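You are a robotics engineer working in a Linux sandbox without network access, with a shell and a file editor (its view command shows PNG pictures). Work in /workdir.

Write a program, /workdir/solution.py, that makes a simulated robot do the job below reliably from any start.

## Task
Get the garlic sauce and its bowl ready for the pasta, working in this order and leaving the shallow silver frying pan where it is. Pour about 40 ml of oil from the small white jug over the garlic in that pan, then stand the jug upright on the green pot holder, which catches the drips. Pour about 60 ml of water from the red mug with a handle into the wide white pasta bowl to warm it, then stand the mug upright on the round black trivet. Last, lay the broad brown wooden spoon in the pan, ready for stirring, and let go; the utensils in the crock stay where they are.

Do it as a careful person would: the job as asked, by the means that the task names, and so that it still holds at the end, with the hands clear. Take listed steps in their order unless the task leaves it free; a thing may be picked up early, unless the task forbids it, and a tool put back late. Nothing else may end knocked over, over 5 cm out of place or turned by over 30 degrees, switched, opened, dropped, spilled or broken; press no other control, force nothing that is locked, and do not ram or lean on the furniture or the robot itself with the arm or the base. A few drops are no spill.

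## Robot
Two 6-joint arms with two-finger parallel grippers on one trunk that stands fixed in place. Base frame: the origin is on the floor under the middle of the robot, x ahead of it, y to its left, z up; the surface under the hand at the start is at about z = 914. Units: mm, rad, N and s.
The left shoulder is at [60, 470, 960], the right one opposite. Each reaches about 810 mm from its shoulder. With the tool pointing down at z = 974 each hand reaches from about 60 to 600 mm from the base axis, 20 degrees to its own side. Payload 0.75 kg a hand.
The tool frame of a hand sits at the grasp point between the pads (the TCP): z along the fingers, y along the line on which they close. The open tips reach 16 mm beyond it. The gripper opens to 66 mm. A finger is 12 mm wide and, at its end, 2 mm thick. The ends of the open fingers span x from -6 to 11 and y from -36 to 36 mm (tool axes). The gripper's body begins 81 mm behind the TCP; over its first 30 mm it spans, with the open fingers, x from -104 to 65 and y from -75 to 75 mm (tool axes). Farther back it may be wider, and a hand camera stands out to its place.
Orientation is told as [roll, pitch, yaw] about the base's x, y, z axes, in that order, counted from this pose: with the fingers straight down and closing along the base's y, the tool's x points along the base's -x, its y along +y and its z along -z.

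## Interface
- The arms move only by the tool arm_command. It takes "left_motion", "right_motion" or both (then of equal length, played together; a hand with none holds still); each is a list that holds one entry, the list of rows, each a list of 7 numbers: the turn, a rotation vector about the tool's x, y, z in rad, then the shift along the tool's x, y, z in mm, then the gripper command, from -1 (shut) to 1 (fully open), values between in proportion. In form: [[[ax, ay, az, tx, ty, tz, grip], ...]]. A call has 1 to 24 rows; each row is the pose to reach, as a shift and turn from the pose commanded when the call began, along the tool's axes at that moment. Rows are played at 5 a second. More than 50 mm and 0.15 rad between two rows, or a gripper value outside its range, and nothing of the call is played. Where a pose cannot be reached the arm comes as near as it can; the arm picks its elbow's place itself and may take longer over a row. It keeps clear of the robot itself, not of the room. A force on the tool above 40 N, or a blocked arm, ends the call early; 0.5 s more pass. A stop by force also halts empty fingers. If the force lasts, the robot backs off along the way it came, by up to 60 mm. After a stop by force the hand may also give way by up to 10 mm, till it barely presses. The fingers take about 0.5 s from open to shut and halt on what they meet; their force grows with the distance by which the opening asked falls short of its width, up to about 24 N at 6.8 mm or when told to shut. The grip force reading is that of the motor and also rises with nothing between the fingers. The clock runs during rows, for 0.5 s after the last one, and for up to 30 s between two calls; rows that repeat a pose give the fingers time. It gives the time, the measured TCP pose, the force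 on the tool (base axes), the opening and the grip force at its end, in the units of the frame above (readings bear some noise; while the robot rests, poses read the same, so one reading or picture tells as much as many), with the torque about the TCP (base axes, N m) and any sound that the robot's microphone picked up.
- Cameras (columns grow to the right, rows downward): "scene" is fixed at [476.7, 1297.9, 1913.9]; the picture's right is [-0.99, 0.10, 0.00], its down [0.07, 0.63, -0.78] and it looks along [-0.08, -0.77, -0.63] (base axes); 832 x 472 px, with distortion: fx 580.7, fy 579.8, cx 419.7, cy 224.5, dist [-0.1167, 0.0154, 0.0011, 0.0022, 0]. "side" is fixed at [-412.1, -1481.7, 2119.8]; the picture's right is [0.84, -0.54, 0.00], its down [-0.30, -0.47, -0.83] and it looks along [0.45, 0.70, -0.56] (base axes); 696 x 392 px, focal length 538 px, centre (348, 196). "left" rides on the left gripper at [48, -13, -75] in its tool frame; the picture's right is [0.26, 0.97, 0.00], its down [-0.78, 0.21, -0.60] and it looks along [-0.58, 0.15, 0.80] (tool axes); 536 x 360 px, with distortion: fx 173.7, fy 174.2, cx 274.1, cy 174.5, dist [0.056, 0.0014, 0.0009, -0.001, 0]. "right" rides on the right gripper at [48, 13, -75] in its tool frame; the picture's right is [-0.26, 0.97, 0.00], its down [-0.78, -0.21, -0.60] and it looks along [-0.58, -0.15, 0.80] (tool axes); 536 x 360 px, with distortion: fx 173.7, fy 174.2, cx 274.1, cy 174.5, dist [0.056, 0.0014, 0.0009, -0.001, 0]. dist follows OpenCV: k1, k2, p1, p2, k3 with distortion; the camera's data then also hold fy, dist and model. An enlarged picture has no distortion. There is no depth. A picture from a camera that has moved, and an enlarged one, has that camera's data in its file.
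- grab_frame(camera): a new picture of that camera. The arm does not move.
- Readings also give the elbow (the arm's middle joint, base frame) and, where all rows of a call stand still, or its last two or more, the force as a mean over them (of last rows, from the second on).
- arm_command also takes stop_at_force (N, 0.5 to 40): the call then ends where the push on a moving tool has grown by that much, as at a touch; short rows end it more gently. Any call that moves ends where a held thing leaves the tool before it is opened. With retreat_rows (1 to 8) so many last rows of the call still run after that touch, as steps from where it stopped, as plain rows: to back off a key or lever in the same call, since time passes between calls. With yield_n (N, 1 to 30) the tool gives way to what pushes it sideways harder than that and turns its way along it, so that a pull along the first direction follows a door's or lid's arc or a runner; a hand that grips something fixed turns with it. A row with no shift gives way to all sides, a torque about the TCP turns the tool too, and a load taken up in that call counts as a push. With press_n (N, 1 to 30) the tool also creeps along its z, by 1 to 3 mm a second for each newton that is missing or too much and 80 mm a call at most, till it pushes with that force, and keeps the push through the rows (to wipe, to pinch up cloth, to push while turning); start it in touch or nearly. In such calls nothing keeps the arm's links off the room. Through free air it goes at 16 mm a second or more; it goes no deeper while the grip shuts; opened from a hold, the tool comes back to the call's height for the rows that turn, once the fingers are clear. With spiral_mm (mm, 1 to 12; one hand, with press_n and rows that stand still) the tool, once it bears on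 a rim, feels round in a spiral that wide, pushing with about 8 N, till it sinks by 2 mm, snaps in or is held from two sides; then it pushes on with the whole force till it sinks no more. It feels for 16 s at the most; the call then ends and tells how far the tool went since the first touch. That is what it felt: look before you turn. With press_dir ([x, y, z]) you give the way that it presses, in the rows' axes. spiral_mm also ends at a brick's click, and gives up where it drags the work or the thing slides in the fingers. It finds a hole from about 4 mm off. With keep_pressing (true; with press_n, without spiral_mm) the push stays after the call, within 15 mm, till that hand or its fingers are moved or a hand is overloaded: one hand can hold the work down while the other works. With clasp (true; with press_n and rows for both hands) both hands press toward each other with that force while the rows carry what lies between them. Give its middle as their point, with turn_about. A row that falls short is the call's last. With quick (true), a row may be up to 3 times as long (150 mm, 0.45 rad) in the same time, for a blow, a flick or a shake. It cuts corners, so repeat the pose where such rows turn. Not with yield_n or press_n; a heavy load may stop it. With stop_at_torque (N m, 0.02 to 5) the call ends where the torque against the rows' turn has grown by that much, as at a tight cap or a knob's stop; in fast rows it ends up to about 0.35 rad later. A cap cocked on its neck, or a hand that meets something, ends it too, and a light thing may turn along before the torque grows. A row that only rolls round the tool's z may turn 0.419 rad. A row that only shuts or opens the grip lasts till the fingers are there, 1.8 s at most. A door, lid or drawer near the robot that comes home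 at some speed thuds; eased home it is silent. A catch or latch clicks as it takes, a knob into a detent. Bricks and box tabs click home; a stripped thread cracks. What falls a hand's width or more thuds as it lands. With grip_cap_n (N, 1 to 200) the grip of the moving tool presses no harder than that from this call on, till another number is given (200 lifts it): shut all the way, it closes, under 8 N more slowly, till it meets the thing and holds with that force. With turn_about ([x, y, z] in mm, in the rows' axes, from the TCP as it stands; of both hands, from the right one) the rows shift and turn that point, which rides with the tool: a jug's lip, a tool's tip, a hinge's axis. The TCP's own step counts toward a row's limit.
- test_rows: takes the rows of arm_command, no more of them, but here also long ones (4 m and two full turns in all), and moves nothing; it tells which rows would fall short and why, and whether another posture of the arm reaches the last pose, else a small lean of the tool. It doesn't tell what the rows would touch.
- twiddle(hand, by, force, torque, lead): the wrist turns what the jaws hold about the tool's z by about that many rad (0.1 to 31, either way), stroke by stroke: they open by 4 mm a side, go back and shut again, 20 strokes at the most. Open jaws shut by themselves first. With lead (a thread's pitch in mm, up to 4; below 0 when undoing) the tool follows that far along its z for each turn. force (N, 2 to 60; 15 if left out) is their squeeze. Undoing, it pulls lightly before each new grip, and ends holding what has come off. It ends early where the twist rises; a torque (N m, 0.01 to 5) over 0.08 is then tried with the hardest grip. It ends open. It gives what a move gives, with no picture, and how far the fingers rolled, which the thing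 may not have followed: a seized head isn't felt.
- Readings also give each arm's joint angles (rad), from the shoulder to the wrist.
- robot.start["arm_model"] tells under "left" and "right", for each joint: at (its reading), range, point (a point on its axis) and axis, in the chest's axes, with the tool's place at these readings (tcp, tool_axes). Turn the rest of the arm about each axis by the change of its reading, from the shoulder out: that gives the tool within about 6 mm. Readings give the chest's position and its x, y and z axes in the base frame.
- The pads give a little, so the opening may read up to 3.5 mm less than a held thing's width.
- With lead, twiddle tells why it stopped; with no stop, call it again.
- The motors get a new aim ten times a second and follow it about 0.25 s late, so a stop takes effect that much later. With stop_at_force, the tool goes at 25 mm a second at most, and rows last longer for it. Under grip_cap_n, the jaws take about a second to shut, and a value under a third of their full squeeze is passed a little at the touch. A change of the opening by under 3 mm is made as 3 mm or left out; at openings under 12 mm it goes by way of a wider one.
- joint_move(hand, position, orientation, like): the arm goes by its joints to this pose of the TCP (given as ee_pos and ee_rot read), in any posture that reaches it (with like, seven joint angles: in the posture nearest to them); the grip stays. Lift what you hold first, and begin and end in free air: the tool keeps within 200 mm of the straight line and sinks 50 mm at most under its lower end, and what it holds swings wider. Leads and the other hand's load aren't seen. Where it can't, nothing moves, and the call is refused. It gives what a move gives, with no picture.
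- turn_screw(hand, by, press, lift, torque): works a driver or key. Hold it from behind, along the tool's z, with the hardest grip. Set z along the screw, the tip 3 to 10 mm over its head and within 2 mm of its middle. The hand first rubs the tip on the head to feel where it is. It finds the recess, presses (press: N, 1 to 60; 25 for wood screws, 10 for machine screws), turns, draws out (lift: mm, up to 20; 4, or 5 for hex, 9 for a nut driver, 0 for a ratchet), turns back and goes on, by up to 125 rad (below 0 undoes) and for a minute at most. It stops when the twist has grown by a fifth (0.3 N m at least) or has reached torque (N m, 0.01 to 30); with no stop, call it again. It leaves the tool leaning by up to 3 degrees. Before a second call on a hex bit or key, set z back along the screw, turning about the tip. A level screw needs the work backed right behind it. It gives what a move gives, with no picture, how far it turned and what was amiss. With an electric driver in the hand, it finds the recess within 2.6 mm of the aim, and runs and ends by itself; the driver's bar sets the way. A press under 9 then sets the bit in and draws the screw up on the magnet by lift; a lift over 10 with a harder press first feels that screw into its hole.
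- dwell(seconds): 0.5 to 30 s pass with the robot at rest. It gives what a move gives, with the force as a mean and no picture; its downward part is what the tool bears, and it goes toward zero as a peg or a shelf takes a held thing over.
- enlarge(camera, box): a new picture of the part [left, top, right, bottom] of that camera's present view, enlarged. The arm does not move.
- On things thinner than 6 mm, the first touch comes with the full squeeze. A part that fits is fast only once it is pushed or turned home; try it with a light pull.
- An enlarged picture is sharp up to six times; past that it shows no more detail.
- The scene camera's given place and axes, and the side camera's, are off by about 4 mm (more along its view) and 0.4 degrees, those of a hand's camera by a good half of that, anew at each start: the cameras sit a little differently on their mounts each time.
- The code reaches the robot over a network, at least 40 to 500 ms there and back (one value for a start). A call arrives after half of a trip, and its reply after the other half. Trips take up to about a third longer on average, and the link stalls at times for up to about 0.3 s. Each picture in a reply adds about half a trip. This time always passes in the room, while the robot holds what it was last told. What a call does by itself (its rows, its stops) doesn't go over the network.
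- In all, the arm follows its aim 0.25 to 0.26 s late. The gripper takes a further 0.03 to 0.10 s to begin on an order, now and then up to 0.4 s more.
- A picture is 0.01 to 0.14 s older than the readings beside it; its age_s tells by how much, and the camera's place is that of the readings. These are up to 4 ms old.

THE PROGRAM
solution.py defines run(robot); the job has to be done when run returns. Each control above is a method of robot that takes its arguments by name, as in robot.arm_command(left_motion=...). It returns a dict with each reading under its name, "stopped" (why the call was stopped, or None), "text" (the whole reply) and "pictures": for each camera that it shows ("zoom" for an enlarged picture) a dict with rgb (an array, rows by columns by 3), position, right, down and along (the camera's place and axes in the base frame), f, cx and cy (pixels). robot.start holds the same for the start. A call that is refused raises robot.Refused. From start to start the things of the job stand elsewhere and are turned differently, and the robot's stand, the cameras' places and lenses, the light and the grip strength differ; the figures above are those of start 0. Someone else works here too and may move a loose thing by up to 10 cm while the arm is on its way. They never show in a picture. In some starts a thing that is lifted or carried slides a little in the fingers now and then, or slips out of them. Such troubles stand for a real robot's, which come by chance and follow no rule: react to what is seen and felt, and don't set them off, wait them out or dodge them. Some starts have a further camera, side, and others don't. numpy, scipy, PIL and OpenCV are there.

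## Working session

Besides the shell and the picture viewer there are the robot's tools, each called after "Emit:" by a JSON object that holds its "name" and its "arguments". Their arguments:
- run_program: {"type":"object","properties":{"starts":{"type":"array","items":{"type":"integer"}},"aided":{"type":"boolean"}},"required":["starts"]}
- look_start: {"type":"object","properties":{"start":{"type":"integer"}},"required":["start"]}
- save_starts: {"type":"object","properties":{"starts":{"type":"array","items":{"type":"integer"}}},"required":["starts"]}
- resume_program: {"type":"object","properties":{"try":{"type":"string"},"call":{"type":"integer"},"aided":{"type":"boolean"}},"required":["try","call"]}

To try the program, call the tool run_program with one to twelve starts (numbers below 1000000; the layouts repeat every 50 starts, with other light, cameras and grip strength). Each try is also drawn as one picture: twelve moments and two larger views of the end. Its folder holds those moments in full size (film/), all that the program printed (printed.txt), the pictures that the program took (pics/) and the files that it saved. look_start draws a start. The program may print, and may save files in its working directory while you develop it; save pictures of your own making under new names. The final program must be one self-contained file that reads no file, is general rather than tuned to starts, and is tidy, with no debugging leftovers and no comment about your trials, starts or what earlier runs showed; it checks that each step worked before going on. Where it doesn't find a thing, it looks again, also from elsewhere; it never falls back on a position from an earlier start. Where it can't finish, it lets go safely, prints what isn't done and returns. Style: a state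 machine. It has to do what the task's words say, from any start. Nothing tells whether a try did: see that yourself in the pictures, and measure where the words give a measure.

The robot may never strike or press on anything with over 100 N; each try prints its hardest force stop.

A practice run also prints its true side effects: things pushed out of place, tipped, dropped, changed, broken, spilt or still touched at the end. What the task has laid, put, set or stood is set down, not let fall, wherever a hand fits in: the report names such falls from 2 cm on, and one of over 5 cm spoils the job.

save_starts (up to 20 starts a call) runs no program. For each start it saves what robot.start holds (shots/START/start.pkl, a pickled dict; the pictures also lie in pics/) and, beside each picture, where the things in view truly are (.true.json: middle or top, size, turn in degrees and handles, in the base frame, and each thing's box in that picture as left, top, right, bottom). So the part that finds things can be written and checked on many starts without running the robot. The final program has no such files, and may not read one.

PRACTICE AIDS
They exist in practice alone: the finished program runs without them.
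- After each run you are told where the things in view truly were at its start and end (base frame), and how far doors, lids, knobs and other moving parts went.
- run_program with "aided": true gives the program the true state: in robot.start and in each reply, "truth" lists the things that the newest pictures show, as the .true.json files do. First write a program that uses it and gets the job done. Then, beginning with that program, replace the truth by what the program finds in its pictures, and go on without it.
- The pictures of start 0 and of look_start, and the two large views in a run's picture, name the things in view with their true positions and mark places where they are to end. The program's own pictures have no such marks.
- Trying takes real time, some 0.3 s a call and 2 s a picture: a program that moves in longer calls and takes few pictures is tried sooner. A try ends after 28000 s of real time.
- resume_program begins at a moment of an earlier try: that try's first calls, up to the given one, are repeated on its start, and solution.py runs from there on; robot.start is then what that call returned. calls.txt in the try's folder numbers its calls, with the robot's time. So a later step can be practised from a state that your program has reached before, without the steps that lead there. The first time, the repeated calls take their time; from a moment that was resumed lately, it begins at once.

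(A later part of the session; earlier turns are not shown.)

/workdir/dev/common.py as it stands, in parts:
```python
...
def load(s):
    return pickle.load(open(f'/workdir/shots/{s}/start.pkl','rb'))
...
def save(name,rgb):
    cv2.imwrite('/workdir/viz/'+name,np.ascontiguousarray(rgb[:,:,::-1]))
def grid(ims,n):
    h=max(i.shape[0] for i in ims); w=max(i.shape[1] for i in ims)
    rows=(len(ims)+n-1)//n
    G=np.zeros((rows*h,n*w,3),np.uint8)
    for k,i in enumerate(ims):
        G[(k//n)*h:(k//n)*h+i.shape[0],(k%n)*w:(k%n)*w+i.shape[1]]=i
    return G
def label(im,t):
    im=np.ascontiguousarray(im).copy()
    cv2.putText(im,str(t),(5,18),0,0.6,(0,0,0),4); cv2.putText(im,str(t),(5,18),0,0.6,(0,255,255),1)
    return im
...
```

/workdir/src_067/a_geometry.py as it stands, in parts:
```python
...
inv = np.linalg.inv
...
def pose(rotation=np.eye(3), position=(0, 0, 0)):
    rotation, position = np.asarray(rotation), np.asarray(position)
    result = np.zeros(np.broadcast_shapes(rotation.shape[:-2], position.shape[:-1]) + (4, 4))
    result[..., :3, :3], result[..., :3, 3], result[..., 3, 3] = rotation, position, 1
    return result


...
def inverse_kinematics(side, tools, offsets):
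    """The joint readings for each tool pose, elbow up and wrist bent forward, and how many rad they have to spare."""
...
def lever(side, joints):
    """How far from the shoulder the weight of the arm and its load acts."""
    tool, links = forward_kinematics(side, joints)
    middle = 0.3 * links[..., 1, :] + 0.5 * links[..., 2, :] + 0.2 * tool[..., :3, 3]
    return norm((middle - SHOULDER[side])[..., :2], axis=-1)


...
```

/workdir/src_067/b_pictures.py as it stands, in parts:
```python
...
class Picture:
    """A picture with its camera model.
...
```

```bash
cd /workdir; cat src/f_plan.py
```

```text
# ---------------------------------------------------------------- planning

# Balls (x, y, z, radius) that cover the hand, in tool axes. The first six are the fingers.
HAND_BALLS = np.array([(0, s * y, z, r) for y, z, r in ((16, 6, 11), (22, -22, 18), (28, -52, 26)) for s in (1, -1)]
                      + [(x, s * y, -95, r) for x, y, r in ((14, 61, 22), (-14, 61, 22), (0, 22, 31)) for s in (1, -1)]
                      + [(-93, 0, -122, 37), (-55, 0, -112, 30), (54, 0, -95, 27), (0, 0, -135, 40), (0, 0, -175, 40),
                         (0, 0, -215, 45)], float)
SLIM_HAND = HAND_BALLS[6:] - [0, 0, 0, 8]    # for flat things, beside which the fingers have to go right down
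PAD = pose(position=-3.2 * X)    # the TCP, seen from the middle of the pads
# A block is an upright slab with round ends: x0, y0, x1, y1, radius, bottom, top.
# Always there are the worktop, the robot's plate and its camera pole.
FIXED = [(1200, -2000, 1200, 2000, 1000, 0, COUNTER), (0, -2000, 0, 2000, 400, 0, PLATE), (-204, 0, -204, 0, 50, 0, 2000)]
# What stands around the work, measured from the pan's middle: the pots on the back burners, their handles,
# the free burner, the spoon rest, and the things along the wall.
BACKGROUND = np.array([(250, 6, 250, 6, 110, 0, 1042), (222, -435, 222, -435, 104, 0, 1128),
                       (93, -477, 93, -393, 10, 1030, 1048), (186, 99, 149, 180, 22, 0, 1044),
                       (183, -84, 142, -243, 14, 1005, 1045), (0, -435, 0, -435, 125, 0, 945),
                       (234, -245, 234, -245, 70, 0, 945), (245, 245, 245, 245, 45, 0, 962),
                       (380, 200, 380, 1000, 110, 0, 1110)], float)
FRONT_EDGE = 187    # from the pan's middle to the worktop's edge
PAN_HANDLE = np.array([(-60, -115, -147, -277, 16, 0, 1024)], float)
Pinches = namedtuple("Pinches", "grasps costs sights")
Pour = namedtuple("Pour", "lip heading spot rise pull first")
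Leg = namedtuple("Leg", "planner grasp pour place")
Stands = namedtuple("Stands", "frames costs")
NOWHERE = Stands(np.zeros((0, 4, 4)), np.zeros(0))


def blocks_at(blocks, place):
    return list(blocks + np.r_[place[:2, 3], place[:2, 3], 0, 0, 0])


def blocks_of(shape, place, hollow):
    """The blocks that a thing takes up. The pan counts as full to the rim unless it is to be hollow."""
    x, y, z = place[:3, 3]
    if isinstance(shape, Utensil):
        ends = apply(place, [130 * X, -145 * X])
        return [(*ends[:, :2].ravel(), 30, 0, ends[:, 2].max() + 15)]
    blocks = [(x, y, x, y, shape.reach, 0, z + shape.height + 3)]
    if isinstance(shape, Vessel):
        blocks.append((x, y, *apply(place, 68 * X)[:2], 9, 0, z + shape.height - 7))
    if shape is PAN and hollow:
        rim = apply(place, polar(shape.reach - 6, around(10)))[:, :2]
        blocks = [(*a, *b, 6, 0, z + shape.height) for a, b in zip(rim, np.roll(rim, 1, 0))]
        blocks.append((x, y, x, y, shape.reach, 0, z + shape.floor))
    return blocks + (blocks_at(PAN_HANDLE, place) if shape is PAN else [])


def ball_clearance(centres, radii, blocks):
    """The least free distance of each set of balls from the blocks."""
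    start, span = blocks[:, :2], blocks[:, 2:4] - blocks[:, :2]
    offset = centres[..., None, :2] - start
    along = np.clip((offset * span).sum(-1) / ((span ** 2).sum(-1) + 1e-9), 0, 1)
    aside = norm(offset - along[..., None] * span, axis=-1) - blocks[:, 4]
    above = np.maximum(blocks[:, 5] - centres[..., 2:], centres[..., 2:] - blocks[:, 6])
    distance = np.where((aside > 0) & (above > 0), np.hypot(aside, above), np.maximum(aside, above))
    return (distance.min(-1) - radii).min(-1)


def arm_clearance(side, joints, tools, blocks, balls=HAND_BALLS):
    elbow, wrist = np.moveaxis(forward_kinematics(side, joints)[1][..., 1:, None, :], -3, 0)
    forearm = elbow + np.array([[0.3], [0.55], [0.8]]) * (wrist - elbow)
    hand = apply(tools.reshape(-1, 4, 4), balls[:, :3]).reshape(tools.shape[:-2] + (-1, 3))
    own_body = norm((hand - SHOULDER[side])[..., :2], axis=-1).min(-1) - 130
    return np.minimum(own_body, ball_clearance(np.concatenate([hand, forearm], -2), np.r_[balls[:, 3], [42] * 3], blocks))


def load_clearance(thing, frames, blocks):
    return ball_clearance(apply(frames.reshape(-1, 4, 4), thing.skin), 7, blocks).reshape(frames.shape[:-2])


def rim_pinch(vessel, azimuth, lean, flip):
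    """The tool's pose, in the vessel's axes, with one finger inside the wall and one outside."""
    depth, radius = np.interp(abs(lean), (0, 0.75, 0.9), (35, 23.5, 18)), vessel.profile(vessel.height - 10) - vessel.wall / 2 - 1
    sunk = depth - 16 * np.cos(lean) - 6 * abs(np.sin(lean))
    tool = pose(spin(X, lean) @ spin(Z, np.pi / 2) @ DOWN @ spin(Z, np.pi * flip), [radius, 0, vessel.height - sunk]) @ PAD
    slant = (vessel.profile(vessel.height) - vessel.profile(vessel.height - depth - 5)) / depth
    return pose(spin(Z, azimuth)) @ turned(tool, min(1.5 * slant, 0) * Y, apply(tool, 7 * Z))


def lips_for(vessel, grasp, eye):
    """The places on the rim to pour over with this grasp, and their costs.

    They lie across from the pinch, or the weight would twist the vessel in the fingers, and in view of the hand's camera.
    """
    away = bearing(grasp[:3, 3]) + np.pi
    lips = np.pi + np.linspace(-0.5, 0.5, 7) if vessel.spout else away + np.linspace(-0.25, 0.25, 3)
    points = vessel.inner_wall(np.arange(25, 65, 10)[:, None, None], lips[:, None] + np.linspace(-1.5, 1.5, 13))
    view = (vessel.open_to(points, apply(grasp, eye)) & ~behind_fingers(apply(inv(grasp), points), eye, 5)).mean((0, 2))
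    twist = abs(wrap(lips - away))
    usable = (view > 0.05) & (abs(wrap(lips)) > 0.9) & (twist < 0.7) & (np.pi - tilt_of(grasp) < vessel.most_lean + 0.12)
    return lips[usable], (12 * ramp(view, 0.35, 0.1) ** 1.5 + 3 * twist)[usable]


def rim_pinches(vessel, eye):
    """All usable pinches, each with its cost and the further cost of pouring with it."""
    finger = np.array([(side * (6 + (16 - z) / 4), y, z)
                       for side, y, z in product((-1, 0, 1), (-22, -12, -2, 2, 12, 22), (16, 6, -4, -16))])
    pinches = []
    for lean in np.linspace(-0.9, 0.9, 13):
        for flip in (0, 1):
            for azimuth in around(24):
                grasp = rim_pinch(vessel, azimuth, lean, flip)
                beside_handle = norm(apply(grasp, finger)[:, None] - vessel.handle, axis=-1).min() > 12
                seen_from_above = apply(grasp, eye)[2] > vessel.height + 24
                if beside_handle and seen_from_above and (not vessel.spout or abs(azimuth) < 1.9):
                    cost = 3 * max(abs(lean) - 0.3, 0) + 15 * max(abs(lean) - vessel.most_lean, 0)
                    cost += 0.6 * abs(azimuth) * bool(vessel.spout)
                    pinches.append((grasp, cost, lips_for(vessel, grasp, eye)[1].min(initial=np.inf)))
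    return Pinches(*map(np.array, zip(*pinches)))


def edge_pinches(utensil):
    """Pinches from edge to edge, from either face. A pinch that leans across lets the utensil roll in the fingers."""
    pinches, leans = [], (0, 0.07, -0.07, 0.13, -0.13, 0.2, -0.2, 0.33, -0.33)
    for face, flip, across, along in product((0, np.pi), (0, np.pi), leans, np.linspace(-0.45, 0.45, 13)):
        grasp = utensil.hold @ pose(spin(X, face + across) @ spin(Y, along) @ DOWN @ spin(Z, flip))
        pinches.append((grasp @ pose(position=(27 * abs(across) - 7) * Z) @ PAD, min(500 * across ** 2, 21) + abs(along), 0.0))
    return Pinches(*map(np.array, zip(*pinches)))


def homeward(side, position):
    return unit((SHOULDER[side] - position) * [1, 1, 0])


def hover(tools, height=45):
    """The poses from which the fingers slide along their length to these."""
    return shifted(tools, -tools[..., :3, 2] * height / np.maximum(-tools[..., 2:3, 2], 0.6))


def level(thing, frame):
    return upright(frame) if isinstance(thing, Vessel) else frame


def can_slide(thing, place):
    return isinstance(thing, Utensil) or place[2, 3] == COUNTER


def tilted(vessel, pour, tilt):
    """The vessel's pose at a tilt: from the first tilt on, its lip is over the spot and all of it above the spot."""
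    lip, heading, spot, rise, pull, first = (np.asarray(part) for part in pour)
    rotation = spin(Z, heading) @ spin(Y, tilt) @ spin(Z, -lip)
    heights = np.linspace(0, vessel.height, 11)
    edge = vessel.radius(vessel.height, lip)
    drop = (np.multiply.outer(np.cos(tilt), vessel.height - heights)
            + np.asarray(np.sin(tilt))[..., None] * (vessel.profile(heights) - edge[..., None])).max(-1)
    position = spot + np.maximum(drop, rise)[..., None] * Z + ramp(tilt, first, 0.0)[..., None] * pull
    return pose(rotation, position - (rotation @ polar(edge, lip, vessel.height)[..., None])[..., 0])


def tilting(vessel, pour, tool, in_tool, tilt, speed):
    """The tool's poses, one a row, that lead from this one along the pour's path to a tilt, and rest there."""
    now = tilt_of(tool @ in_tool)
    return tilted(vessel, pour, np.r_[np.linspace(now, tilt, int(abs(tilt - now) / speed) + 2)[1:], [tilt] * 3]) @ inv(in_tool)


class Planner:
    """Finds poses and ways for one arm and one thing among the others. `care` scales the margins that it demands."""

    def __init__(self, arm, thing, blocks, care):
        self.arm, self.thing, self.blocks, self.care = arm, thing, blocks, care
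        self.balls = HAND_BALLS if isinstance(thing, Vessel) else SLIM_HAND

    def margin(self, tools, frames=None, stride=0.7, pouring=False):
        """For each row of tool poses, with the thing's poses: 1 where all is roomy, below 0 where there is no way through."""
        joints, slack = self.arm.joints_for(tools)
        least_bend = (0.85 if pouring else 0.68) + 0.07 * self.care    # a straight elbow reads false forces
        slack = np.minimum(slack, joints[..., 2] - least_bend)
        if pouring:
            slack = np.minimum(slack, (LONGEST_LEVER + 5 - lever(self.arm.side, joints)) / 60)
        steady = abs(np.diff(joints, axis=-2)).max((-1, -2), initial=0) < stride
        margin = np.array(np.where(steady, np.minimum((slack.min(-1) - 0.08 * self.care) / 0.3, 1), -1))
        open_rows = margin > 0
        if open_rows.any():
            free = arm_clearance(self.arm.side, joints[open_rows], tools[open_rows], self.blocks, self.balls).min(-1)
            if frames is not None:
                free = np.minimum(free, load_clearance(self.thing, frames[open_rows], self.blocks).min(-1, initial=99) + 4)
            margin[open_rows] = np.minimum(margin[open_rows], (free - 8 - 6 * self.care) / 15)
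        return margin

    def holds(self, grasps, frames):
        """What it costs to take or leave the thing with each grasp at each of these poses."""
        costs = []
        for grasp in grasps:
            tools = frames @ grasp
            margin = self.margin(np.stack([hover(tools), tools], 1))
            costs.append(np.where(margin > 0, 1.5 * (1 - margin), np.inf))
        return np.array(costs)

    def pours(self, grasp, target, place, tilts):
        """Ways to pour into the target with this grasp over this range of tilts, with their costs, the best first."""
        vessel = self.thing
        (lips, sights), home = lips_for(vessel, grasp, self.arm.mount[:3, 3]), homeward(self.arm.side, place[:3, 3])
        if not len(lips):
            return []
        k, heading, aside, rise = (a.reshape(-1, 1) for a in np.meshgrid(range(len(lips)), around(30), target.aims, [20, 50, 80]))
        spot = apply(place, (target.height + 20) * Z) + aside[..., None] * home + polar(target.lead, heading)
        options = Pour(lips[k], heading, spot, rise, 0 * spot, tilts[0] + 0 * heading)
        cost = (aside / 40 + rise / 50 + sights[k])[:, 0]
        frames = tilted(vessel, options, np.array(tilts))
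        margin = self.margin(frames @ grasp, frames, stride=2.5, pouring=True)
        best = np.repeat([k for k in np.argsort(cost - 1.5 * margin) if margin[k] > 0][:30], 4)
        if not len(best):
            return []
        pull = np.resize([0, 70, 140, 210], len(best))
        options = Pour(*(part[best] for part in options))._replace(pull=pull[:, None, None] * home)
        frames = tilted(vessel, options, np.linspace(0, tilts[1], 13))
        margin = self.margin(frames @ grasp, frames, stride=0.45, pouring=True)
        cost = cost[best] + pull / 300 + 1.5 * (1 - margin)
        return [(cost[k], Pour(*(part[k, 0] for part in options))) for k in np.argsort(cost) if margin[k] > 0]

    def route(self, grasp, start, end):
        """Poses that carry the thing from start to end, over or round the things between. A vessel is levelled first."""
        def raised(frame, height, pull):
            rise = max(height - frame[2, 3], 0)
            pull *= ramp(rise + max(frame[2, 3] - COUNTER - 40, 0), 0, 40)
            return shifted(level(self.thing, frame), rise * Z + pull * homeward(self.arm.side, frame[:3, 3]))

        turn = difference(start, end)[2]
        for height in COUNTER + np.array([0, 130] if apart(start, end) < 30 else [130, 160, 90, 50, 185]):
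            for leave, arrive, bow in ((0, 0, 0), (50, 0, 0), (0, 50, 0), (60, 60, 0), (130, 30, 0), (30, 130, 0), (130, 70, 0),
                                       (130, 130, 0), (40, 40, 90), (40, 40, -90)):
                first, last = raised(start, height, leave), raised(end, height, arrive)
                span = (last - first)[:3, 3]
                for angle in (turn, turn - 2 * np.pi * np.sign(turn)):
                    middle = nudged(first, np.r_[angle / 2 * Z, span / 2 + bow * unit(np.cross(Z, span))])
                    corners = [start, first, middle, last, end]
                    frames = np.concatenate([between(a, b, 14, 0.07) for a, b in zip(corners, corners[1:])])
                    if isinstance(self.thing, Vessel):    # at both ends it is bound to be near to what it rests on
                        free = shifted(frames, np.outer(np.maximum(COUNTER + 40 - frames[:, 2, 3], 0), Z))
                    else:
                        free = frames[np.minimum(*(norm((frames - rest)[:, :3, 3], axis=1) for rest in (start, end))) > 58]
                    if self.margin((frames[min(2, len(frames) - 1):] @ grasp)[None], free[None], stride=0.35)[0] > 0:
                        return frames
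        return None

    def slide(self, tool, place, front):
        """The steps of the straight way that brings the pinched thing best into the open and within easy reach.

        A vessel slides on the counter, a utensil goes just above the bars of the stove; both stay behind the front edge.
        """
        side, rise = self.arm.side, 0 if isinstance(self.thing, Vessel) else 16
        lengths = np.arange(0, 131, 2.5)
        steps = polar(lengths, bearing(homeward(side, place[:3, 3])) + around(20)[:, None], rise)
        tools = shifted(tool, steps)
        joints, slack = self.arm.joints_for(tools)
        free = np.min([load_clearance(self.thing, shifted(place, steps + 4 * rise * Z), self.blocks[1:]) - 25,
                       arm_clearance(side, joints, tools, self.blocks, self.balls) - 8,
                       place[0, 3] + steps[..., 0] - front - 55], 0)
        reached = np.logical_and.accumulate((free >= min(free[0, 0] - 1, 0)) & (slack >= min(slack[0, 0], 0)), axis=1)
        distances = np.maximum(norm(place[:3, 3] + steps - SHOULDER[side], axis=-1), 430)
        costs = distances - 2 * np.minimum(free, rise * 2) + lengths / 10
        way, end = np.unravel_index(np.where(reached, costs, np.inf).argmin(), costs.shape)
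        return steps[way, :end + 1]

    def linked(self, grasp, start, pours, stands):
        """The cheapest of the pours and of the stands that routes join up: the cost and the leg."""
        costs = stands.costs + self.holds([grasp], stands.frames)[0]
        for pour_cost, pour in pours[:9:3]:
            middle = start if pour is None else tilted(self.thing, pour, 0.0)
            if pour is None or self.route(grasp, start, middle) is not None:
                turns = abs(wrap(bearing(stands.frames[:, :3, 0]) - bearing(middle[:3, 0])))
                for k in np.argsort(costs + 0.15 * turns)[:4]:
                    if costs[k] < np.inf and self.route(grasp, middle, stands.frames[k]) is not None:
                        return pour_cost + costs[k], Leg(self, grasp, pour, stands.frames[k])
        return np.inf, None


def standing(vessel, spots, costs, blocks):
    """The poses in which the vessel has room on the spots, and their costs."""
    frames = pose(spin(Z, around(24)), spots[:, None]).reshape(-1, 4, 4)
    room = load_clearance(vessel, shifted(frames, 30 * Z), blocks) > 14
    return Stands(frames[room], np.repeat(costs, 24)[room])


def lying(utensil, pan, place, blocks):
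    """The poses in which the utensil has room with its tip on the pan's floor and its handle on the rim; flat is best."""
    tip, half_length, half_thickness = 80, utensil.hull[:, 0].max(), 4
    slope = np.arctan2(pan.height - pan.floor, pan.reach + tip)
    rolls = np.radians(np.add.outer([0, 180], [0, 15, -15, 30, -30, 50, -50, 70, -70])).ravel()
    lies = pose(spin(Y, slope), tip * X) @ pose(spin(X, rolls), -half_length * X)
    lies = shifted(lies, np.outer(pan.floor + half_thickness - apply(lies, utensil.hull)[..., 2].min(1), Z))
    frames = (place @ pose(spin(Z, around(24)))[:, None] @ lies).reshape(-1, 4, 4)
    roomy = load_clearance(utensil, frames, blocks) > 12
    return Stands(frames[roomy], np.tile(8 * np.sin(rolls) ** 2, 24)[roomy])


def next_leg(planners, start, goals, rests, pouring, held):
    """The first leg of the cheapest way to take the thing, pour from it if that is still to do, and leave it on a goal.

    A leg is all that one grasp does. Between legs the thing stands on one of the rests.
    `held` is the grasp with which the first planner's hand holds it already, if it does.
    """
    frames = np.concatenate([goals.frames, rests.frames])
    sets = [(planner, planner.arm.pinches(planner.thing)) for planner in planners if held is None or len(rests.frames)]
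    if held is not None:
        sets.insert(0, (planners[0], Pinches(held[None], np.zeros(1), np.zeros(1))))
    owners = [planner for planner, pinches in sets for _ in pinches.costs]
    grasps, costs, sights = (np.concatenate(parts) for parts in zip(*(pinches for _, pinches in sets)))
    holds = np.vstack([planner.holds(pinches.grasps, np.concatenate([start[None], frames])) for planner, pinches in sets])
    takes, holds = holds[:, 0] + costs if held is None else np.r_[0, costs[1:] + np.inf], holds[:, 1:]
    pause = np.r_[goals.costs + 9, rests.costs + 5]
    ends = np.r_[goals.costs, rests.costs + np.inf]
    ends = np.minimum(ends, pause + (holds + (costs + (holds + ends).min(1, initial=np.inf))[:, None]).min(0))
    finishes = (holds + ends).min(1, initial=np.inf)
    arrivals = (takes[:, None] + holds).min(0) + pause
    detours = (holds + arrivals).min(1, initial=np.inf) + costs if pouring else np.inf + costs
    bounds = np.minimum(takes, detours) + finishes
    sights = sights if pouring else 0 * costs
    least, best = np.inf, None
    for g in np.argsort(bounds + sights):
        if bounds[g] + sights[g] + 1.5 * bool(pouring) >= least:
            break
        onward = pause + holds[g] + costs[g] + finishes[g]
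        taker = g if takes[g] <= detours[g] else (takes[:, None] + holds + onward).min(1).argmin()
        if takes[taker] == np.inf:
            continue
        pours = owners[g].pours(grasps[g], *pouring) if pouring else [(0, None)]
        if not pours or bounds[g] + pours[0][0] >= least:
            continue
        if takes[g] <= detours[g]:
            cost, leg = owners[g].linked(grasps[g], start, pours, Stands(frames, takes[g] + ends))
        else:
            cost, leg = owners[taker].linked(grasps[taker], start, [(pours[0][0], None)], Stands(frames, takes[taker] + onward))
            takes[taker] += 0 if leg else np.inf
        if cost < least:
            least, best = cost, leg
    return least, best
```

```bash
cd /workdir/dev; cat lib.py | head -60; sed -n 95,183p ../src/a_geometry.py; cat mk.sh; cat ../src/z_* 2>/dev/null | head -5; ls
```

```text
import sys,glob,pickle,time
sys.path.insert(0,'/workdir/dev')
for _f in sorted(glob.glob('/workdir/src/[a-y]_*.py')): exec(compile(open(_f).read(),_f,'exec'))
from common import *
np.set_printoptions(precision=2,suppress=True,linewidth=170)
def axis_of(t,off):
    a=np.radians(t['yaw']); return pose(spin(Z,a),[*(np.array(t['centre'][:2])-off*np.array([np.cos(a),np.sin(a)])),t['foot_top_z'][0]])
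def tpose(T,v): return axis_of(T['milk jug'],17) if v is JUG else axis_of(T['mug'],19)
def dots(pic,P,col=(0,255,255),k=1,im=None,gam=.7):
    if im is None: im=cv2.resize((255*(pic.rgb/255.)**gam).astype(np.uint8),None,fx=k,fy=k,interpolation=cv2.INTER_CUBIC)
    for u in pic.project(P):
        if np.abs(u).max()<5000: cv2.circle(im,tuple(np.round(((u+.5)*k-.5)*8).astype(int)),7,col,-1,cv2.LINE_AA,3)
    return im
def show(pic,shape,T,**kw): return dots(pic,visible_outline(pic,shape,T).points,**kw)
def runlog(pat):
    d=sorted(glob.glob('/workdir/runs/'+pat))[-1]; L=pickle.load(open(d+'/log.pkl','rb'))
    return L
def pic_of(l):
    d=dict(l['pic']); d['rgb']=cv2.imdecode(d['rgb'],1); return Picture(d)
def logtruth(L):
    T={}
    for l in L:
        for t in l['truth'] or []: T.setdefault(t['name'],t)
    return T
S10=[52,55,56,59,60,71,73,74,80,83]
class FakeLink:
    def __init__(s,L): s.L=L; s.cur=None
    def set(s,l): s.cur=l; s.readings=dict(l['read'])
    def picture(s,camera,box=None): return pic_of(s.cur)
def fake_arm(L,side):
    link=FakeLink(L); l=[l for l in L if l['camera']==side and not l['zoom']][0]; link.set(l); d=dict(l['pic']); d['rgb']=cv2.imdecode(d['rgb'],1)
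    link.readings['pictures']={side:d}; return Arm(link,side)
def tplaces(T):
    def at(n,yaw=0,d=(0,0,0)): return pose(spin(Z,yaw),[*T[n]['centre'][:2],914])@pose(position=d)
    return {JUG:tpose(T,JUG),MUG:tpose(T,MUG),PAN:at('frying pan',0,(48,89,0)),BOWL:at('pasta bowl'),TRIVET:at('trivet'),HOLDER:at('pot holder',np.radians(T['pot holder']['yaw']),(0,-11,0))}
SH={s.name:s for s in (JUG,MUG,PAN,BOWL,TRIVET,HOLDER,SPOON)}
def lpic(l):
    p=pic_of(l)
    if 'pose' in l:
        p.pose=l['pose']
        if l['camera'] in SHOULDER:
            c=l['camera']; mount=l['mount'][c]; r=l['read']; rp=pose(Rotation.from_euler("xyz",r[c+'_ee_rot']).as_matrix()@DOWN,r[c+'_ee_pos'])
            tool=p.pose@inv(pic_of(l).pose)@rp; p.tool=tool
            p.hidden=lambda q: behind_fingers(apply(inv(tool),q),mount[:3,3],r[c+'_finger_gap'])
    return p
def sheet(run,idx,name='a.png',n=3,w=420,mark=True,gam=.7):
    L=runlog(run) if isinstance(run,str) else run; ims=[]
    for i in idx:
        l=L[i]; p=lpic(l); k=w/max(p.size)
        im=cv2.resize((255*(p.rgb/255.)**gam).astype(np.uint8),None,fx=k,fy=k,interpolation=cv2.INTER_AREA)
        if mark and l.get('shape') in SH: im=show(p,SH[l['shape']],l['frame'],k=k,im=im)
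        ims.append(label(im,i))
    save(name,grid(ims,n))
exec('def describe'+open('/workdir/dev/hook.py').read().split('def describe')[1].split('run2=run')[0])
VERBOSE=[]
def note(*a,**k):
    if VERBOSE: print(*a)

def bearing(vector):
    return np.arctan2(vector[..., 1], vector[..., 0])


def polar(radius, angle, height=0.0):
    return np.stack(np.broadcast_arrays(radius * np.cos(angle), radius * np.sin(angle), height), -1)


def ramp(value, zero, one):
    return np.clip((value - zero) / (one - zero), 0, 1)


def around(count):
    return np.linspace(-np.pi, np.pi, count, endpoint=False)


def apart(a, b):
    """The level distance between two poses."""
    return norm((a - b)[..., :2, 3], axis=-1)


def tilt_of(frame):
    return np.arccos(np.clip(frame[2, 2], -1, 1))


def upright(frame, height=None):
    return pose(spin(Z, bearing(frame[:3, 0])), frame[:3, 3] if height is None else [*frame[:2, 3], height])


# ---------------------------------------------------------------- kinematics

SHOULDER = {"left": np.array([60.0, 470.0, 960.0]), "right": np.array([60.0, -470.0, 960.0])}
MIRROR = {"left": -1, "right": 1}
UPPER_ARM, FOREARM, HAND_LENGTH, ELBOW_BEND = 305.9, 300.0, 199.7, 0.196
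JOINT_MIN = np.array([-3.054, -1.815, 0.035, -3.054, -1.8326, -3.054])
JOINT_MAX = np.array([3.054, 1.2217, 3.107, 3.054, 2.145, 3.054])
LONGEST_LEVER = 462    # beyond it the shoulder can hold a vessel, but not raise it
DOWN = np.diag([-1.0, 1.0, -1.0])


def inverse_kinematics(side, tools, offsets):
    """The joint readings for each tool pose, elbow up and wrist bent forward, and how many rad they have to spare."""
    reach = tools[..., :3, 3] - HAND_LENGTH * tools[..., :3, 2] - SHOULDER[side]
    distance = norm(reach, axis=-1)
    cosine = (distance ** 2 - UPPER_ARM ** 2 - FOREARM ** 2) / (2 * UPPER_ARM * FOREARM)
    elbow, waist, mirror = np.arccos(np.clip(cosine, -1, 1)), bearing(reach), MIRROR[side]
    lift = np.arccos(reach[..., 2] / distance) - np.arctan2(FOREARM * np.sin(elbow), UPPER_ARM + FOREARM * np.cos(elbow))
    wrist = np.swapaxes(spin(Z, waist) @ spin(Y, lift + elbow), -1, -2) @ tools[..., :3, :3]
    bend = np.arccos(np.clip(wrist[..., 2, 2], -1, 1))
    joints = np.stack([mirror * waist, lift - ELBOW_BEND, elbow + ELBOW_BEND, mirror * bearing(wrist[..., :2, 2]), bend,
                       mirror * np.arctan2(wrist[..., 2, 1], -wrist[..., 2, 0])], -1) - offsets
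    slack = np.minimum(joints - JOINT_MIN, JOINT_MAX - joints).min(-1)
    stretch = np.where(cosine < 1, elbow - offsets[2], 1 - cosine)
    return joints, np.minimum(slack, np.minimum(stretch - 0.1, bend - 0.1))


def forward_kinematics(side, joints):
    """The tool pose, and the places of shoulder, elbow and wrist."""
    q, mirror = np.moveaxis(joints, -1, 0), MIRROR[side]
    waist = spin(Z, mirror * q[0])
    forearm = waist @ spin(Y, q[1] + q[2])
    hand = forearm @ spin(Z, mirror * q[3]) @ spin(Y, q[4]) @ spin(Z, mirror * q[5])
    elbow = SHOULDER[side] + UPPER_ARM * (waist @ spin(Y, q[1] + ELBOW_BEND))[..., 2]
    wrist = elbow + FOREARM * forearm[..., 2]
    return pose(hand, wrist + HAND_LENGTH * hand[..., 2]), np.stack(np.broadcast_arrays(SHOULDER[side], elbow, wrist), -2)


def lever(side, joints):
    """How far from the shoulder the weight of the arm and its load acts."""
    tool, links = forward_kinematics(side, joints)
    middle = 0.3 * links[..., 1, :] + 0.5 * links[..., 2, :] + 0.2 * tool[..., :3, 3]
    return norm((middle - SHOULDER[side])[..., :2], axis=-1)


# Sections of a finger, with a margin: z, half its width, and the distances of its inner and outer face from the pad.
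FINGER = np.array([(-72, 28, 7, 34), (-56, 26, 5.5, 34), (-44, 27.5, 5, 34), (-36, 23.5, 4.5, 25), (16, 9.5, -0.5, 9)])


def behind_fingers(points, eye, gap):
    """Which points the fingers cover for the hand's camera; all in tool axes."""
    depths = np.arange(-72, 16.1, 2)
    width, inner, outer = (np.interp(depths, FINGER[:, 0], sizes) for sizes in FINGER.T[1:])
    rays = (points - eye)[..., None, :]
    share = (depths - eye[2]) / np.maximum(rays[..., 2], 1e-3)
    x, y = abs(eye[0] + share * rays[..., 0]), abs(eye[1] + share * rays[..., 1]) - gap / 2
    return ((share < 1.05) & (x < width) & (y > inner) & (y < outer)).any(-1)


#!/bin/sh
cd /workdir; cat src/[a-y]_*.py dev/hook.py dev/$1 > solution.py; python3 dev/chk.py solution.py
bowls.pkl
chk.py
circ.py
common.py
e1.py
e10.py
e11.py
e12.py
e13.py
e14.py
e14a.py
e15.py
e16.py
e17.py
e18.py
e19.py
e2.py
e20.py
e21.py
e22.py
e23.py
e24.py
e25.py
e26.py
e27.py
e3.py
e4.py
e5.py
e6.py
e7.py
e8.py
e9.py
final.sh
fit0.py
fr.pkl
fr.py
gz.py
herr.pkl
herr.py
herr2.py
hook.py
jugfit.pkl
jugviews.pkl
lev.py
lib.py
lib0.py
manh.py
mk.sh
mugfixed.pkl
muglooks.pkl
mv.py
nn.sh
none.py
o0.pkl
o0.txt
o1.pkl
o1.txt
o102_0.pkl
o102_1.pkl
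o104_0_n1_mug.pkl
o104_0_n_jug.pkl
o104_0_n_mug.pkl
o104_1_n1_mug.pkl
o104_1_n_jug.pkl
o104_1_n_mug.pkl
o52a.txt
o52b.txt
o56.pkl
o91_0.pkl
o91_1.pkl
o94_0.pkl
o94_1.pkl
p1.py
p2.py
p3.py
refine.py
refine2.py
seqs.pkl
shape.py
shape2.py
spoonviews.pkl
ss.sh
st.py
sub.py
sum6.sh
t1.py
t10.py
t100.py
t101.py
t102.py
t103.py
t104.py
t105.py
t106.py
t107.py
t108.py
t108b.py
t108c.py
t109.py
t11.py
t12.py
t13.py
t14.py
t15.py
t16.py
t17.py
t18.py
t19.py
t2.py
t20.py
t21.py
t22.py
t23.py
t24.py
t25.py
t26.py
t27.py
t28.py
t29.py
t3.py
t30.py
t31.py
t32.py
t33.py
t34.py
t35.py
t36.py
t37.py
t38.py
t39.py
t4.py
t40.py
t41.py
t42.py
t43.py
t44.py
t45.py
t46.py
t47.py
t48.py
t49.py
t4b.py
t5.py
t50.py
t51.py
t52.py
t53.py
t54.py
t55.py
t56.py
t57.py
t58.py
t6.py
t60.py
t61.py
t62.py
t63.py
t64.py
t65.py
t66.py
t67.py
t68.py
t7.py
t70.py
t71.py
t72.py
t73.py
t8.py
t80.py
t81.py
t82.py
t83.py
t84.py
t85.py
t86.py
t87.py
t88.py
t9.py
t90.py
t91.py
t92.py
t93.py
t94.py
t95.py
t96.py
t97.py
t98.py
t99.py
tmp_012_start1.pkl
tmp_013_start9.pkl
tmp_014_start1.pkl
tmp_014_start14.pkl
tmp_014_start9.pkl
views.pkl
```

```bash
cd /workdir; cat src/g_kitchen.py
```

```text
# ---------------------------------------------------------------- the kitchen

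class Kitchen:
    """Where the things are, and the fixed cameras that find them."""

    def __init__(self, link, arms):
        self.link, self.arms = link, arms
        self.cameras = [name for name in ("scene", "side") if name in link.robot.start["pictures"]]
        self.places, self.lenses, self.stove = {}, {}, None

    def blocks(self, *left_out):
        things = [block for shape, place in self.places.items() if shape not in left_out
                  for block in blocks_of(shape, place, SPOON in left_out)]
        return np.array(FIXED + things + ([] if self.stove is None else blocks_at(BACKGROUND, self.stove)))

    def on_surface(self, spots):
        """The spots, each at the height of the robot's plate, of the counter or of the mat that lies there."""
        spots = spots * [1, 1, 0] + np.where(spots[:, :1] < 200, PLATE, COUNTER) * Z
        for mat in (HOLDER, TRIVET):
            if mat in self.places:
                spots[apart(pose(position=spots), self.places[mat]) < mat.reach, 2] = COUNTER + mat.floor
        return spots

    def goals(self, thing, dish, side):
        """The poses in which the thing may be left on or in the dish.

        A vessel may stand a little off the middle: nearer to the arm, or out of the way of a hand that has to reach far.
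        """
        place = self.places[dish]
        if isinstance(thing, Utensil):
            return lying(thing, dish, place, np.array(self.blocks(thing, dish).tolist() + blocks_at(PAN_HANDLE, place)))
        steps = polar(np.array([0, 18, 35, 35, 35]), bearing(homeward(side, place[:3, 3])) + np.array([0, 0, 0, 1.3, -1.3]))
        frames, costs = standing(thing, apply(place, dish.floor * Z) + steps, norm(steps, axis=1) / 15, self.blocks(thing))
        for later in (self.places[shape][:3, 3] for shape in (MUG, TRIVET) if thing is JUG):
            lane = np.r_[later[:2], (later + 220 * homeward(side, later))[:2], 0, 0, 2000]
            crowding = ramp(load_clearance(thing, frames, lane[None]), 60, -20) ** 2
            costs = costs + 20 * crowding * ramp(norm((later - SHOULDER[side])[:2]), 680, 720)
        return Stands(frames, costs)

    def rests(self, thing):
        """The poses on the robot's plate, where both arms reach a vessel."""
        return standing(thing, np.array([(95, 0, PLATE)]), [0], self.blocks(thing)) if isinstance(thing, Vessel) else NOWHERE

    def picture(self, camera, points=None, masked=True):
        """A picture from a fixed camera, set straight, with the arms and their loads masked out; with points, an enlarged one."""
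        picture = self.link.picture(camera, None if points is None else box_around(self.lenses[camera], points, 4))
        clouds = [cloud for arm in self.arms.values() for cloud in arm.clouds() if masked]
        if camera not in self.lenses:
            picture.cover(clouds)
            picture.pose = nudged(picture.pose, np.r_[fixed_camera_turn(picture), 0, 0, 0])
            self.lenses[camera] = picture
        picture.pose, picture.closer = self.lenses[camera].pose, partial(self.picture, camera)
        picture.cover(clouds)
        return picture

    def views(self, points=None, masked=True):
        return [self.picture(camera, points, masked) for camera in self.cameras]

    @staticmethod
    def rate(shape, views, seed, reach):
        """How well each view shows the shape near the seed, and its pose there."""
        spots = grid_around(seed[:3, 3], reach, 2.5)
        scores, places = map(np.array, zip(*(best_place(view, shape.plain, spots, counter_colour(view)) for view in views)))
        return scores, pose(places[scores.argmax(), :3, :3], np.average(places[:, :3, 3], 0, scores ** 2 + 1e-9))

    def candidates(self, shape, views, spots):
        """Places where the shape may stand, the likeliest first: the score of each view, and the pose."""
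        seeds = [item for view in views for item in likely_places(view, shape.plain, spots, counter_colour(view))]
        found = []
        for _, seed in sorted(seeds, key=lambda item: -item[0])[:8]:
            if all(apart(seed, place) > 35 for _, place in found):
                found.append(self.rate(shape, views, seed, 25))
        return sorted(found, key=lambda item: -item[0].sum())

    def find_dish(self, dish, views, spots):
        scores, place = (self.candidates(dish, views, spots) or [(np.zeros(1), None)])[0]
        note("dish", dish.name, scores, place is not None and place[:3, 3])
        return place if scores.max() > 0.1 else None

    def find_vessel(self, vessel, views, spots):
        for _, guess in self.candidates(vessel, views, self.on_surface(spots))[:5]:
            fits = [recognise(view.closer(apply(guess, vessel.hull)), vessel, guess, 0.005, 12)
                    for view in views if view.shows(apply(guess, vessel.middle))]
            fit = max(fits, key=lambda fit: fit.support, default=Fit(guess, 0.0))
            note("examine", vessel.name, guess[:3, 3], fit.support, fit.pose[:3, 3], np.degrees(bearing(fit.pose[:3, 0])))
            if fit.support > vessel.least_support:
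                return upright(fit.pose, self.on_surface(fit.pose[None, :3, 3])[0, 2])
        return None

    @staticmethod
    def find_utensil(utensil, views, spots):
        """Only the hand's camera, the first view, shows it well enough."""
        view = views[0]
        colours = utensil.looks(*np.moveaxis(view.colour - counter_colour(view), -1, 0))
        best = Fit(None, utensil.least_support)
        for guess in likely_lies(view, colours, utensil, spots + 25 * Z):
            picture = view.closer(apply(guess, utensil.grown(40)))
            variants = [guess @ pose(spin(X, face + roll), slide * X)
                        for face, roll, slide in product((0, np.pi), (0, -0.4, 0.4), (0, -30, 30))]
            fit = fit_utensil(picture, utensil, variants, 10)
            note("examine", utensil.name, guess[:3, 3], fit.support, blade_match(view, colours, utensil, fit.pose), fit.pose[:3, 3], fit.pose[:3, 2], picture=picture, shape=utensil, frame=fit.pose)
            if fit.support > best.support and blade_match(view, colours, utensil, fit.pose) > 0.3:
                best = fit
            if best.support > 0.55:
                break
        return best.pose

    def find(self, shape, views, spots):
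        """Note where the shape is, if it shows on or near one of the spots."""
        finder = {Vessel: self.find_vessel, Utensil: self.find_utensil}.get(type(shape), self.find_dish)
        place = finder(shape, views, spots)
        if place is not None:
            self.places[shape] = place
            if shape is PAN and self.stove is None:
                self.stove = place
        return place is not None

    def has_moved(self, shape, views):
        """Whether the thing shows clearly better somewhere near than where it was; if so, note its new place."""
        old = self.places[shape]
        spots, there = grid_around(old[:3, 3], 120, 6), self.rate(shape, views, old, 12.5)[0].sum()
        for scores, place in self.candidates(shape, views, spots)[:1]:
            note("moved?", shape.name, there, scores, (place - old)[:2, 3])
            if apart(place, old) > 18 and scores.sum() > 1.15 * there + 0.05:
                return self.find(shape, views, spots) and apart(self.places[shape], old) > 18
        return False
```

```bash
cd /workdir/dev; cat > u1.py <<'E'
from lib import *
import json,os
def P(f):
    d=json.load(open(f[:-4]+'.json')); d['rgb']=cv2.imread(f)[...,::-1].copy(); return Picture(d)
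def mount(d,side='left'):
    p=P(d+f'/pics/000_{side}.png'); 
    R=np.array([[0.26,0.97,0],[-0.78,0.21,-0.60],[-0.58,0.15,0.80]]).T; U,_,V=np.linalg.svd(R); return pose(U@V,[48,-13,-75])
if __name__=='__main__':
  d='/workdir/runs/'+sys.argv[1]; lo,hi=map(int,sys.argv[2:4]); M=mount(d)
  for f in sorted(glob.glob(d+'/pics/*_left.png')):
    n=int(os.path.basename(f)[:3])
    if lo<=n<=hi:
        T=P(f).pose@inv(M); q,s=inverse_kinematics('left',T,np.zeros(6))
        print(n,T[:3,3].round(0),'z',T[:3,2],'q',q,'slack %.2f lever %.0f'%(s,lever('left',q)))
E
python3 u1.py 069_start527 190 360; python3 - <<'E'
from u1 import *
d='/workdir/runs/069_start527/pics/'
ims=[label(cv2.resize(P(d+n+'.png').rgb,(330,300),interpolation=cv2.INTER_AREA),n) for n in '295_left 296_zoom 297_zoom 307_left 308_zoom 309_zoom 315_left 316_zoom 317_zoom 355_left 356_zoom 357_zoom'.split()]
save('a.png',grid(ims,3))
E
```

```text
196 [588. 193. 992.] z [ 0.18 -0.48 -0.86] q [0.35 0.63 0.96 0.43 1.21 2.2 ] slack 0.60 lever 448
202 [ 576.  204. 1031.] z [ 0.18 -0.47 -0.86] q [0.35 0.56 0.94 0.4  1.3  2.24] slack 0.64 lever 433
209 [ 462.  635. 1059.] z [ 0.05 -0.42 -0.91] q [-0.57  0.38  1.12  0.4   1.83  1.42] slack 0.32 lever 368
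214 [ 463.  636. 1060.] z [ 0.05 -0.42 -0.91] q [-0.57  0.38  1.11  0.4   1.83  1.42] slack 0.32 lever 368
216 [ 462.  635. 1073.] z [ 0.28 -0.3  -0.91] q [-0.58  0.18  1.35  0.41  1.53  1.26] slack 0.61 lever 326
221 [ 455.  631. 1079.] z [ 0.5  -0.21 -0.84] q [-0.6  -0.    1.62  0.5   1.23  1.07] slack 0.91 lever 280
226 [ 451.  625. 1079.] z [ 0.65 -0.17 -0.74] q [-0.63 -0.12  1.82  0.65  1.02  0.83] slack 0.92 lever 251
233 [ 450.  624. 1079.] z [ 0.65 -0.17 -0.74] q [-0.63 -0.12  1.82  0.65  1.02  0.83] slack 0.92 lever 250
236 [ 427.  601. 1062.] z [ 0.94 -0.11 -0.33] q [-0.71 -0.29  2.34  1.58  0.77 -0.32] slack 0.67 lever 184
240 [ 424.  600. 1063.] z [ 0.96 -0.1  -0.26] q [-0.72 -0.3   2.39  1.71  0.79 -0.49] slack 0.69 lever 179
246 [ 452.  625. 1079.] z [ 0.63 -0.15 -0.76] q [-0.61 -0.11  1.79  0.6   1.03  0.87] slack 0.93 lever 253
251 [ 445.  618. 1077.] z [ 0.78 -0.11 -0.61] q [-0.64 -0.22  2.02  0.87  0.82  0.53] slack 0.72 lever 220
256 [ 438.  611. 1072.] z [ 0.86 -0.1  -0.5 ] q [-0.66 -0.27  2.16  1.12  0.73  0.22] slack 0.63 lever 203
262 [ 438.  611. 1071.] z [ 0.86 -0.1  -0.5 ] q [-0.66 -0.27  2.16  1.12  0.73  0.22] slack 0.63 lever 202
264 [ 426.  601. 1062.] z [ 0.96 -0.09 -0.27] q [-0.7  -0.3   2.39  1.72  0.77 -0.48] slack 0.67 lever 180
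268 [ 424.  600. 1064.] z [ 0.97 -0.08 -0.23] q [-0.71 -0.31  2.42  1.8   0.79 -0.58] slack 0.69 lever 176
274 [ 451.  623. 1080.] z [ 0.66 -0.14 -0.74] q [-0.61 -0.14  1.84  0.63  0.98  0.82] slack 0.88 lever 246
279 [ 443.  617. 1076.] z [ 0.81 -0.1  -0.57] q [-0.65 -0.24  2.07  0.95  0.78  0.43] slack 0.68 lever 214
284 [ 437.  611. 1071.] z [ 0.88 -0.08 -0.47] q [-0.66 -0.28  2.2   1.22  0.71  0.11] slack 0.61 lever 198
289 [ 462.  636. 1058.] z [ 0.1  -0.36 -0.93] q [-0.56  0.32  1.2   0.37  1.73  1.36] slack 0.42 lever 356
295 [ 578.  375. 1047.] z [ 0.29 -0.09 -0.95] q [0.16 0.38 1.12 0.05 1.33 2.74] slack 0.31 lever 389
300 [ 579.  375. 1046.] z [ 0.29 -0.09 -0.95] q [0.16 0.38 1.12 0.05 1.33 2.74] slack 0.31 lever 389
307 [ 618.  366. 1024.] z [ 0.17 -0.08 -0.98] q [0.16 0.71 0.61 0.05 1.64 2.75] slack 0.30 lever 452
315 [ 569.  380. 1076.] z [ 0.19 -0.08 -0.98] q [0.16 0.45 0.89 0.05 1.59 2.74] slack 0.31 lever 397
318 [ 569.  379. 1072.] z [ 0.18 -0.08 -0.98] q [0.16 0.46 0.9  0.05 1.59 2.74] slack 0.31 lever 399
322 [ 570.  379. 1070.] z [ 0.18 -0.08 -0.98] q [0.16 0.46 0.9  0.05 1.59 2.74] slack 0.31 lever 400
326 [ 570.  379. 1069.] z [ 0.18 -0.08 -0.98] q [0.16 0.46 0.9  0.05 1.59 2.74] slack 0.31 lever 400
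330 [ 570.  379. 1068.] z [ 0.18 -0.08 -0.98] q [0.16 0.46 0.9  0.05 1.59 2.74] slack 0.31 lever 400
334 [ 570.  379. 1068.] z [ 0.18 -0.08 -0.98] q [0.16 0.47 0.9  0.05 1.59 2.74] slack 0.31 lever 401
337 [ 570.  379. 1067.] z [ 0.18 -0.08 -0.98] q [0.16 0.46 0.9  0.05 1.59 2.74] slack 0.31 lever 401
341 [ 570.  379. 1067.] z [ 0.17 -0.08 -0.98] q [0.16 0.47 0.9  0.05 1.59 2.74] slack 0.31 lever 401
344 [ 570.  379. 1067.] z [ 0.17 -0.08 -0.98] q [0.16 0.47 0.9  0.05 1.59 2.74] slack 0.31 lever 401
348 [ 570.  379. 1067.] z [ 0.17 -0.08 -0.98] q [0.16 0.47 0.9  0.05 1.59 2.74] slack 0.31 lever 401
351 [ 570.  379. 1067.] z [ 0.17 -0.08 -0.98] q [0.16 0.47 0.9  0.05 1.59 2.74] slack 0.31 lever 401
355 [ 570.  379. 1067.] z [ 0.17 -0.08 -0.98] q [0.16 0.47 0.9  0.05 1.59 2.74] slack 0.31 lever 401
```

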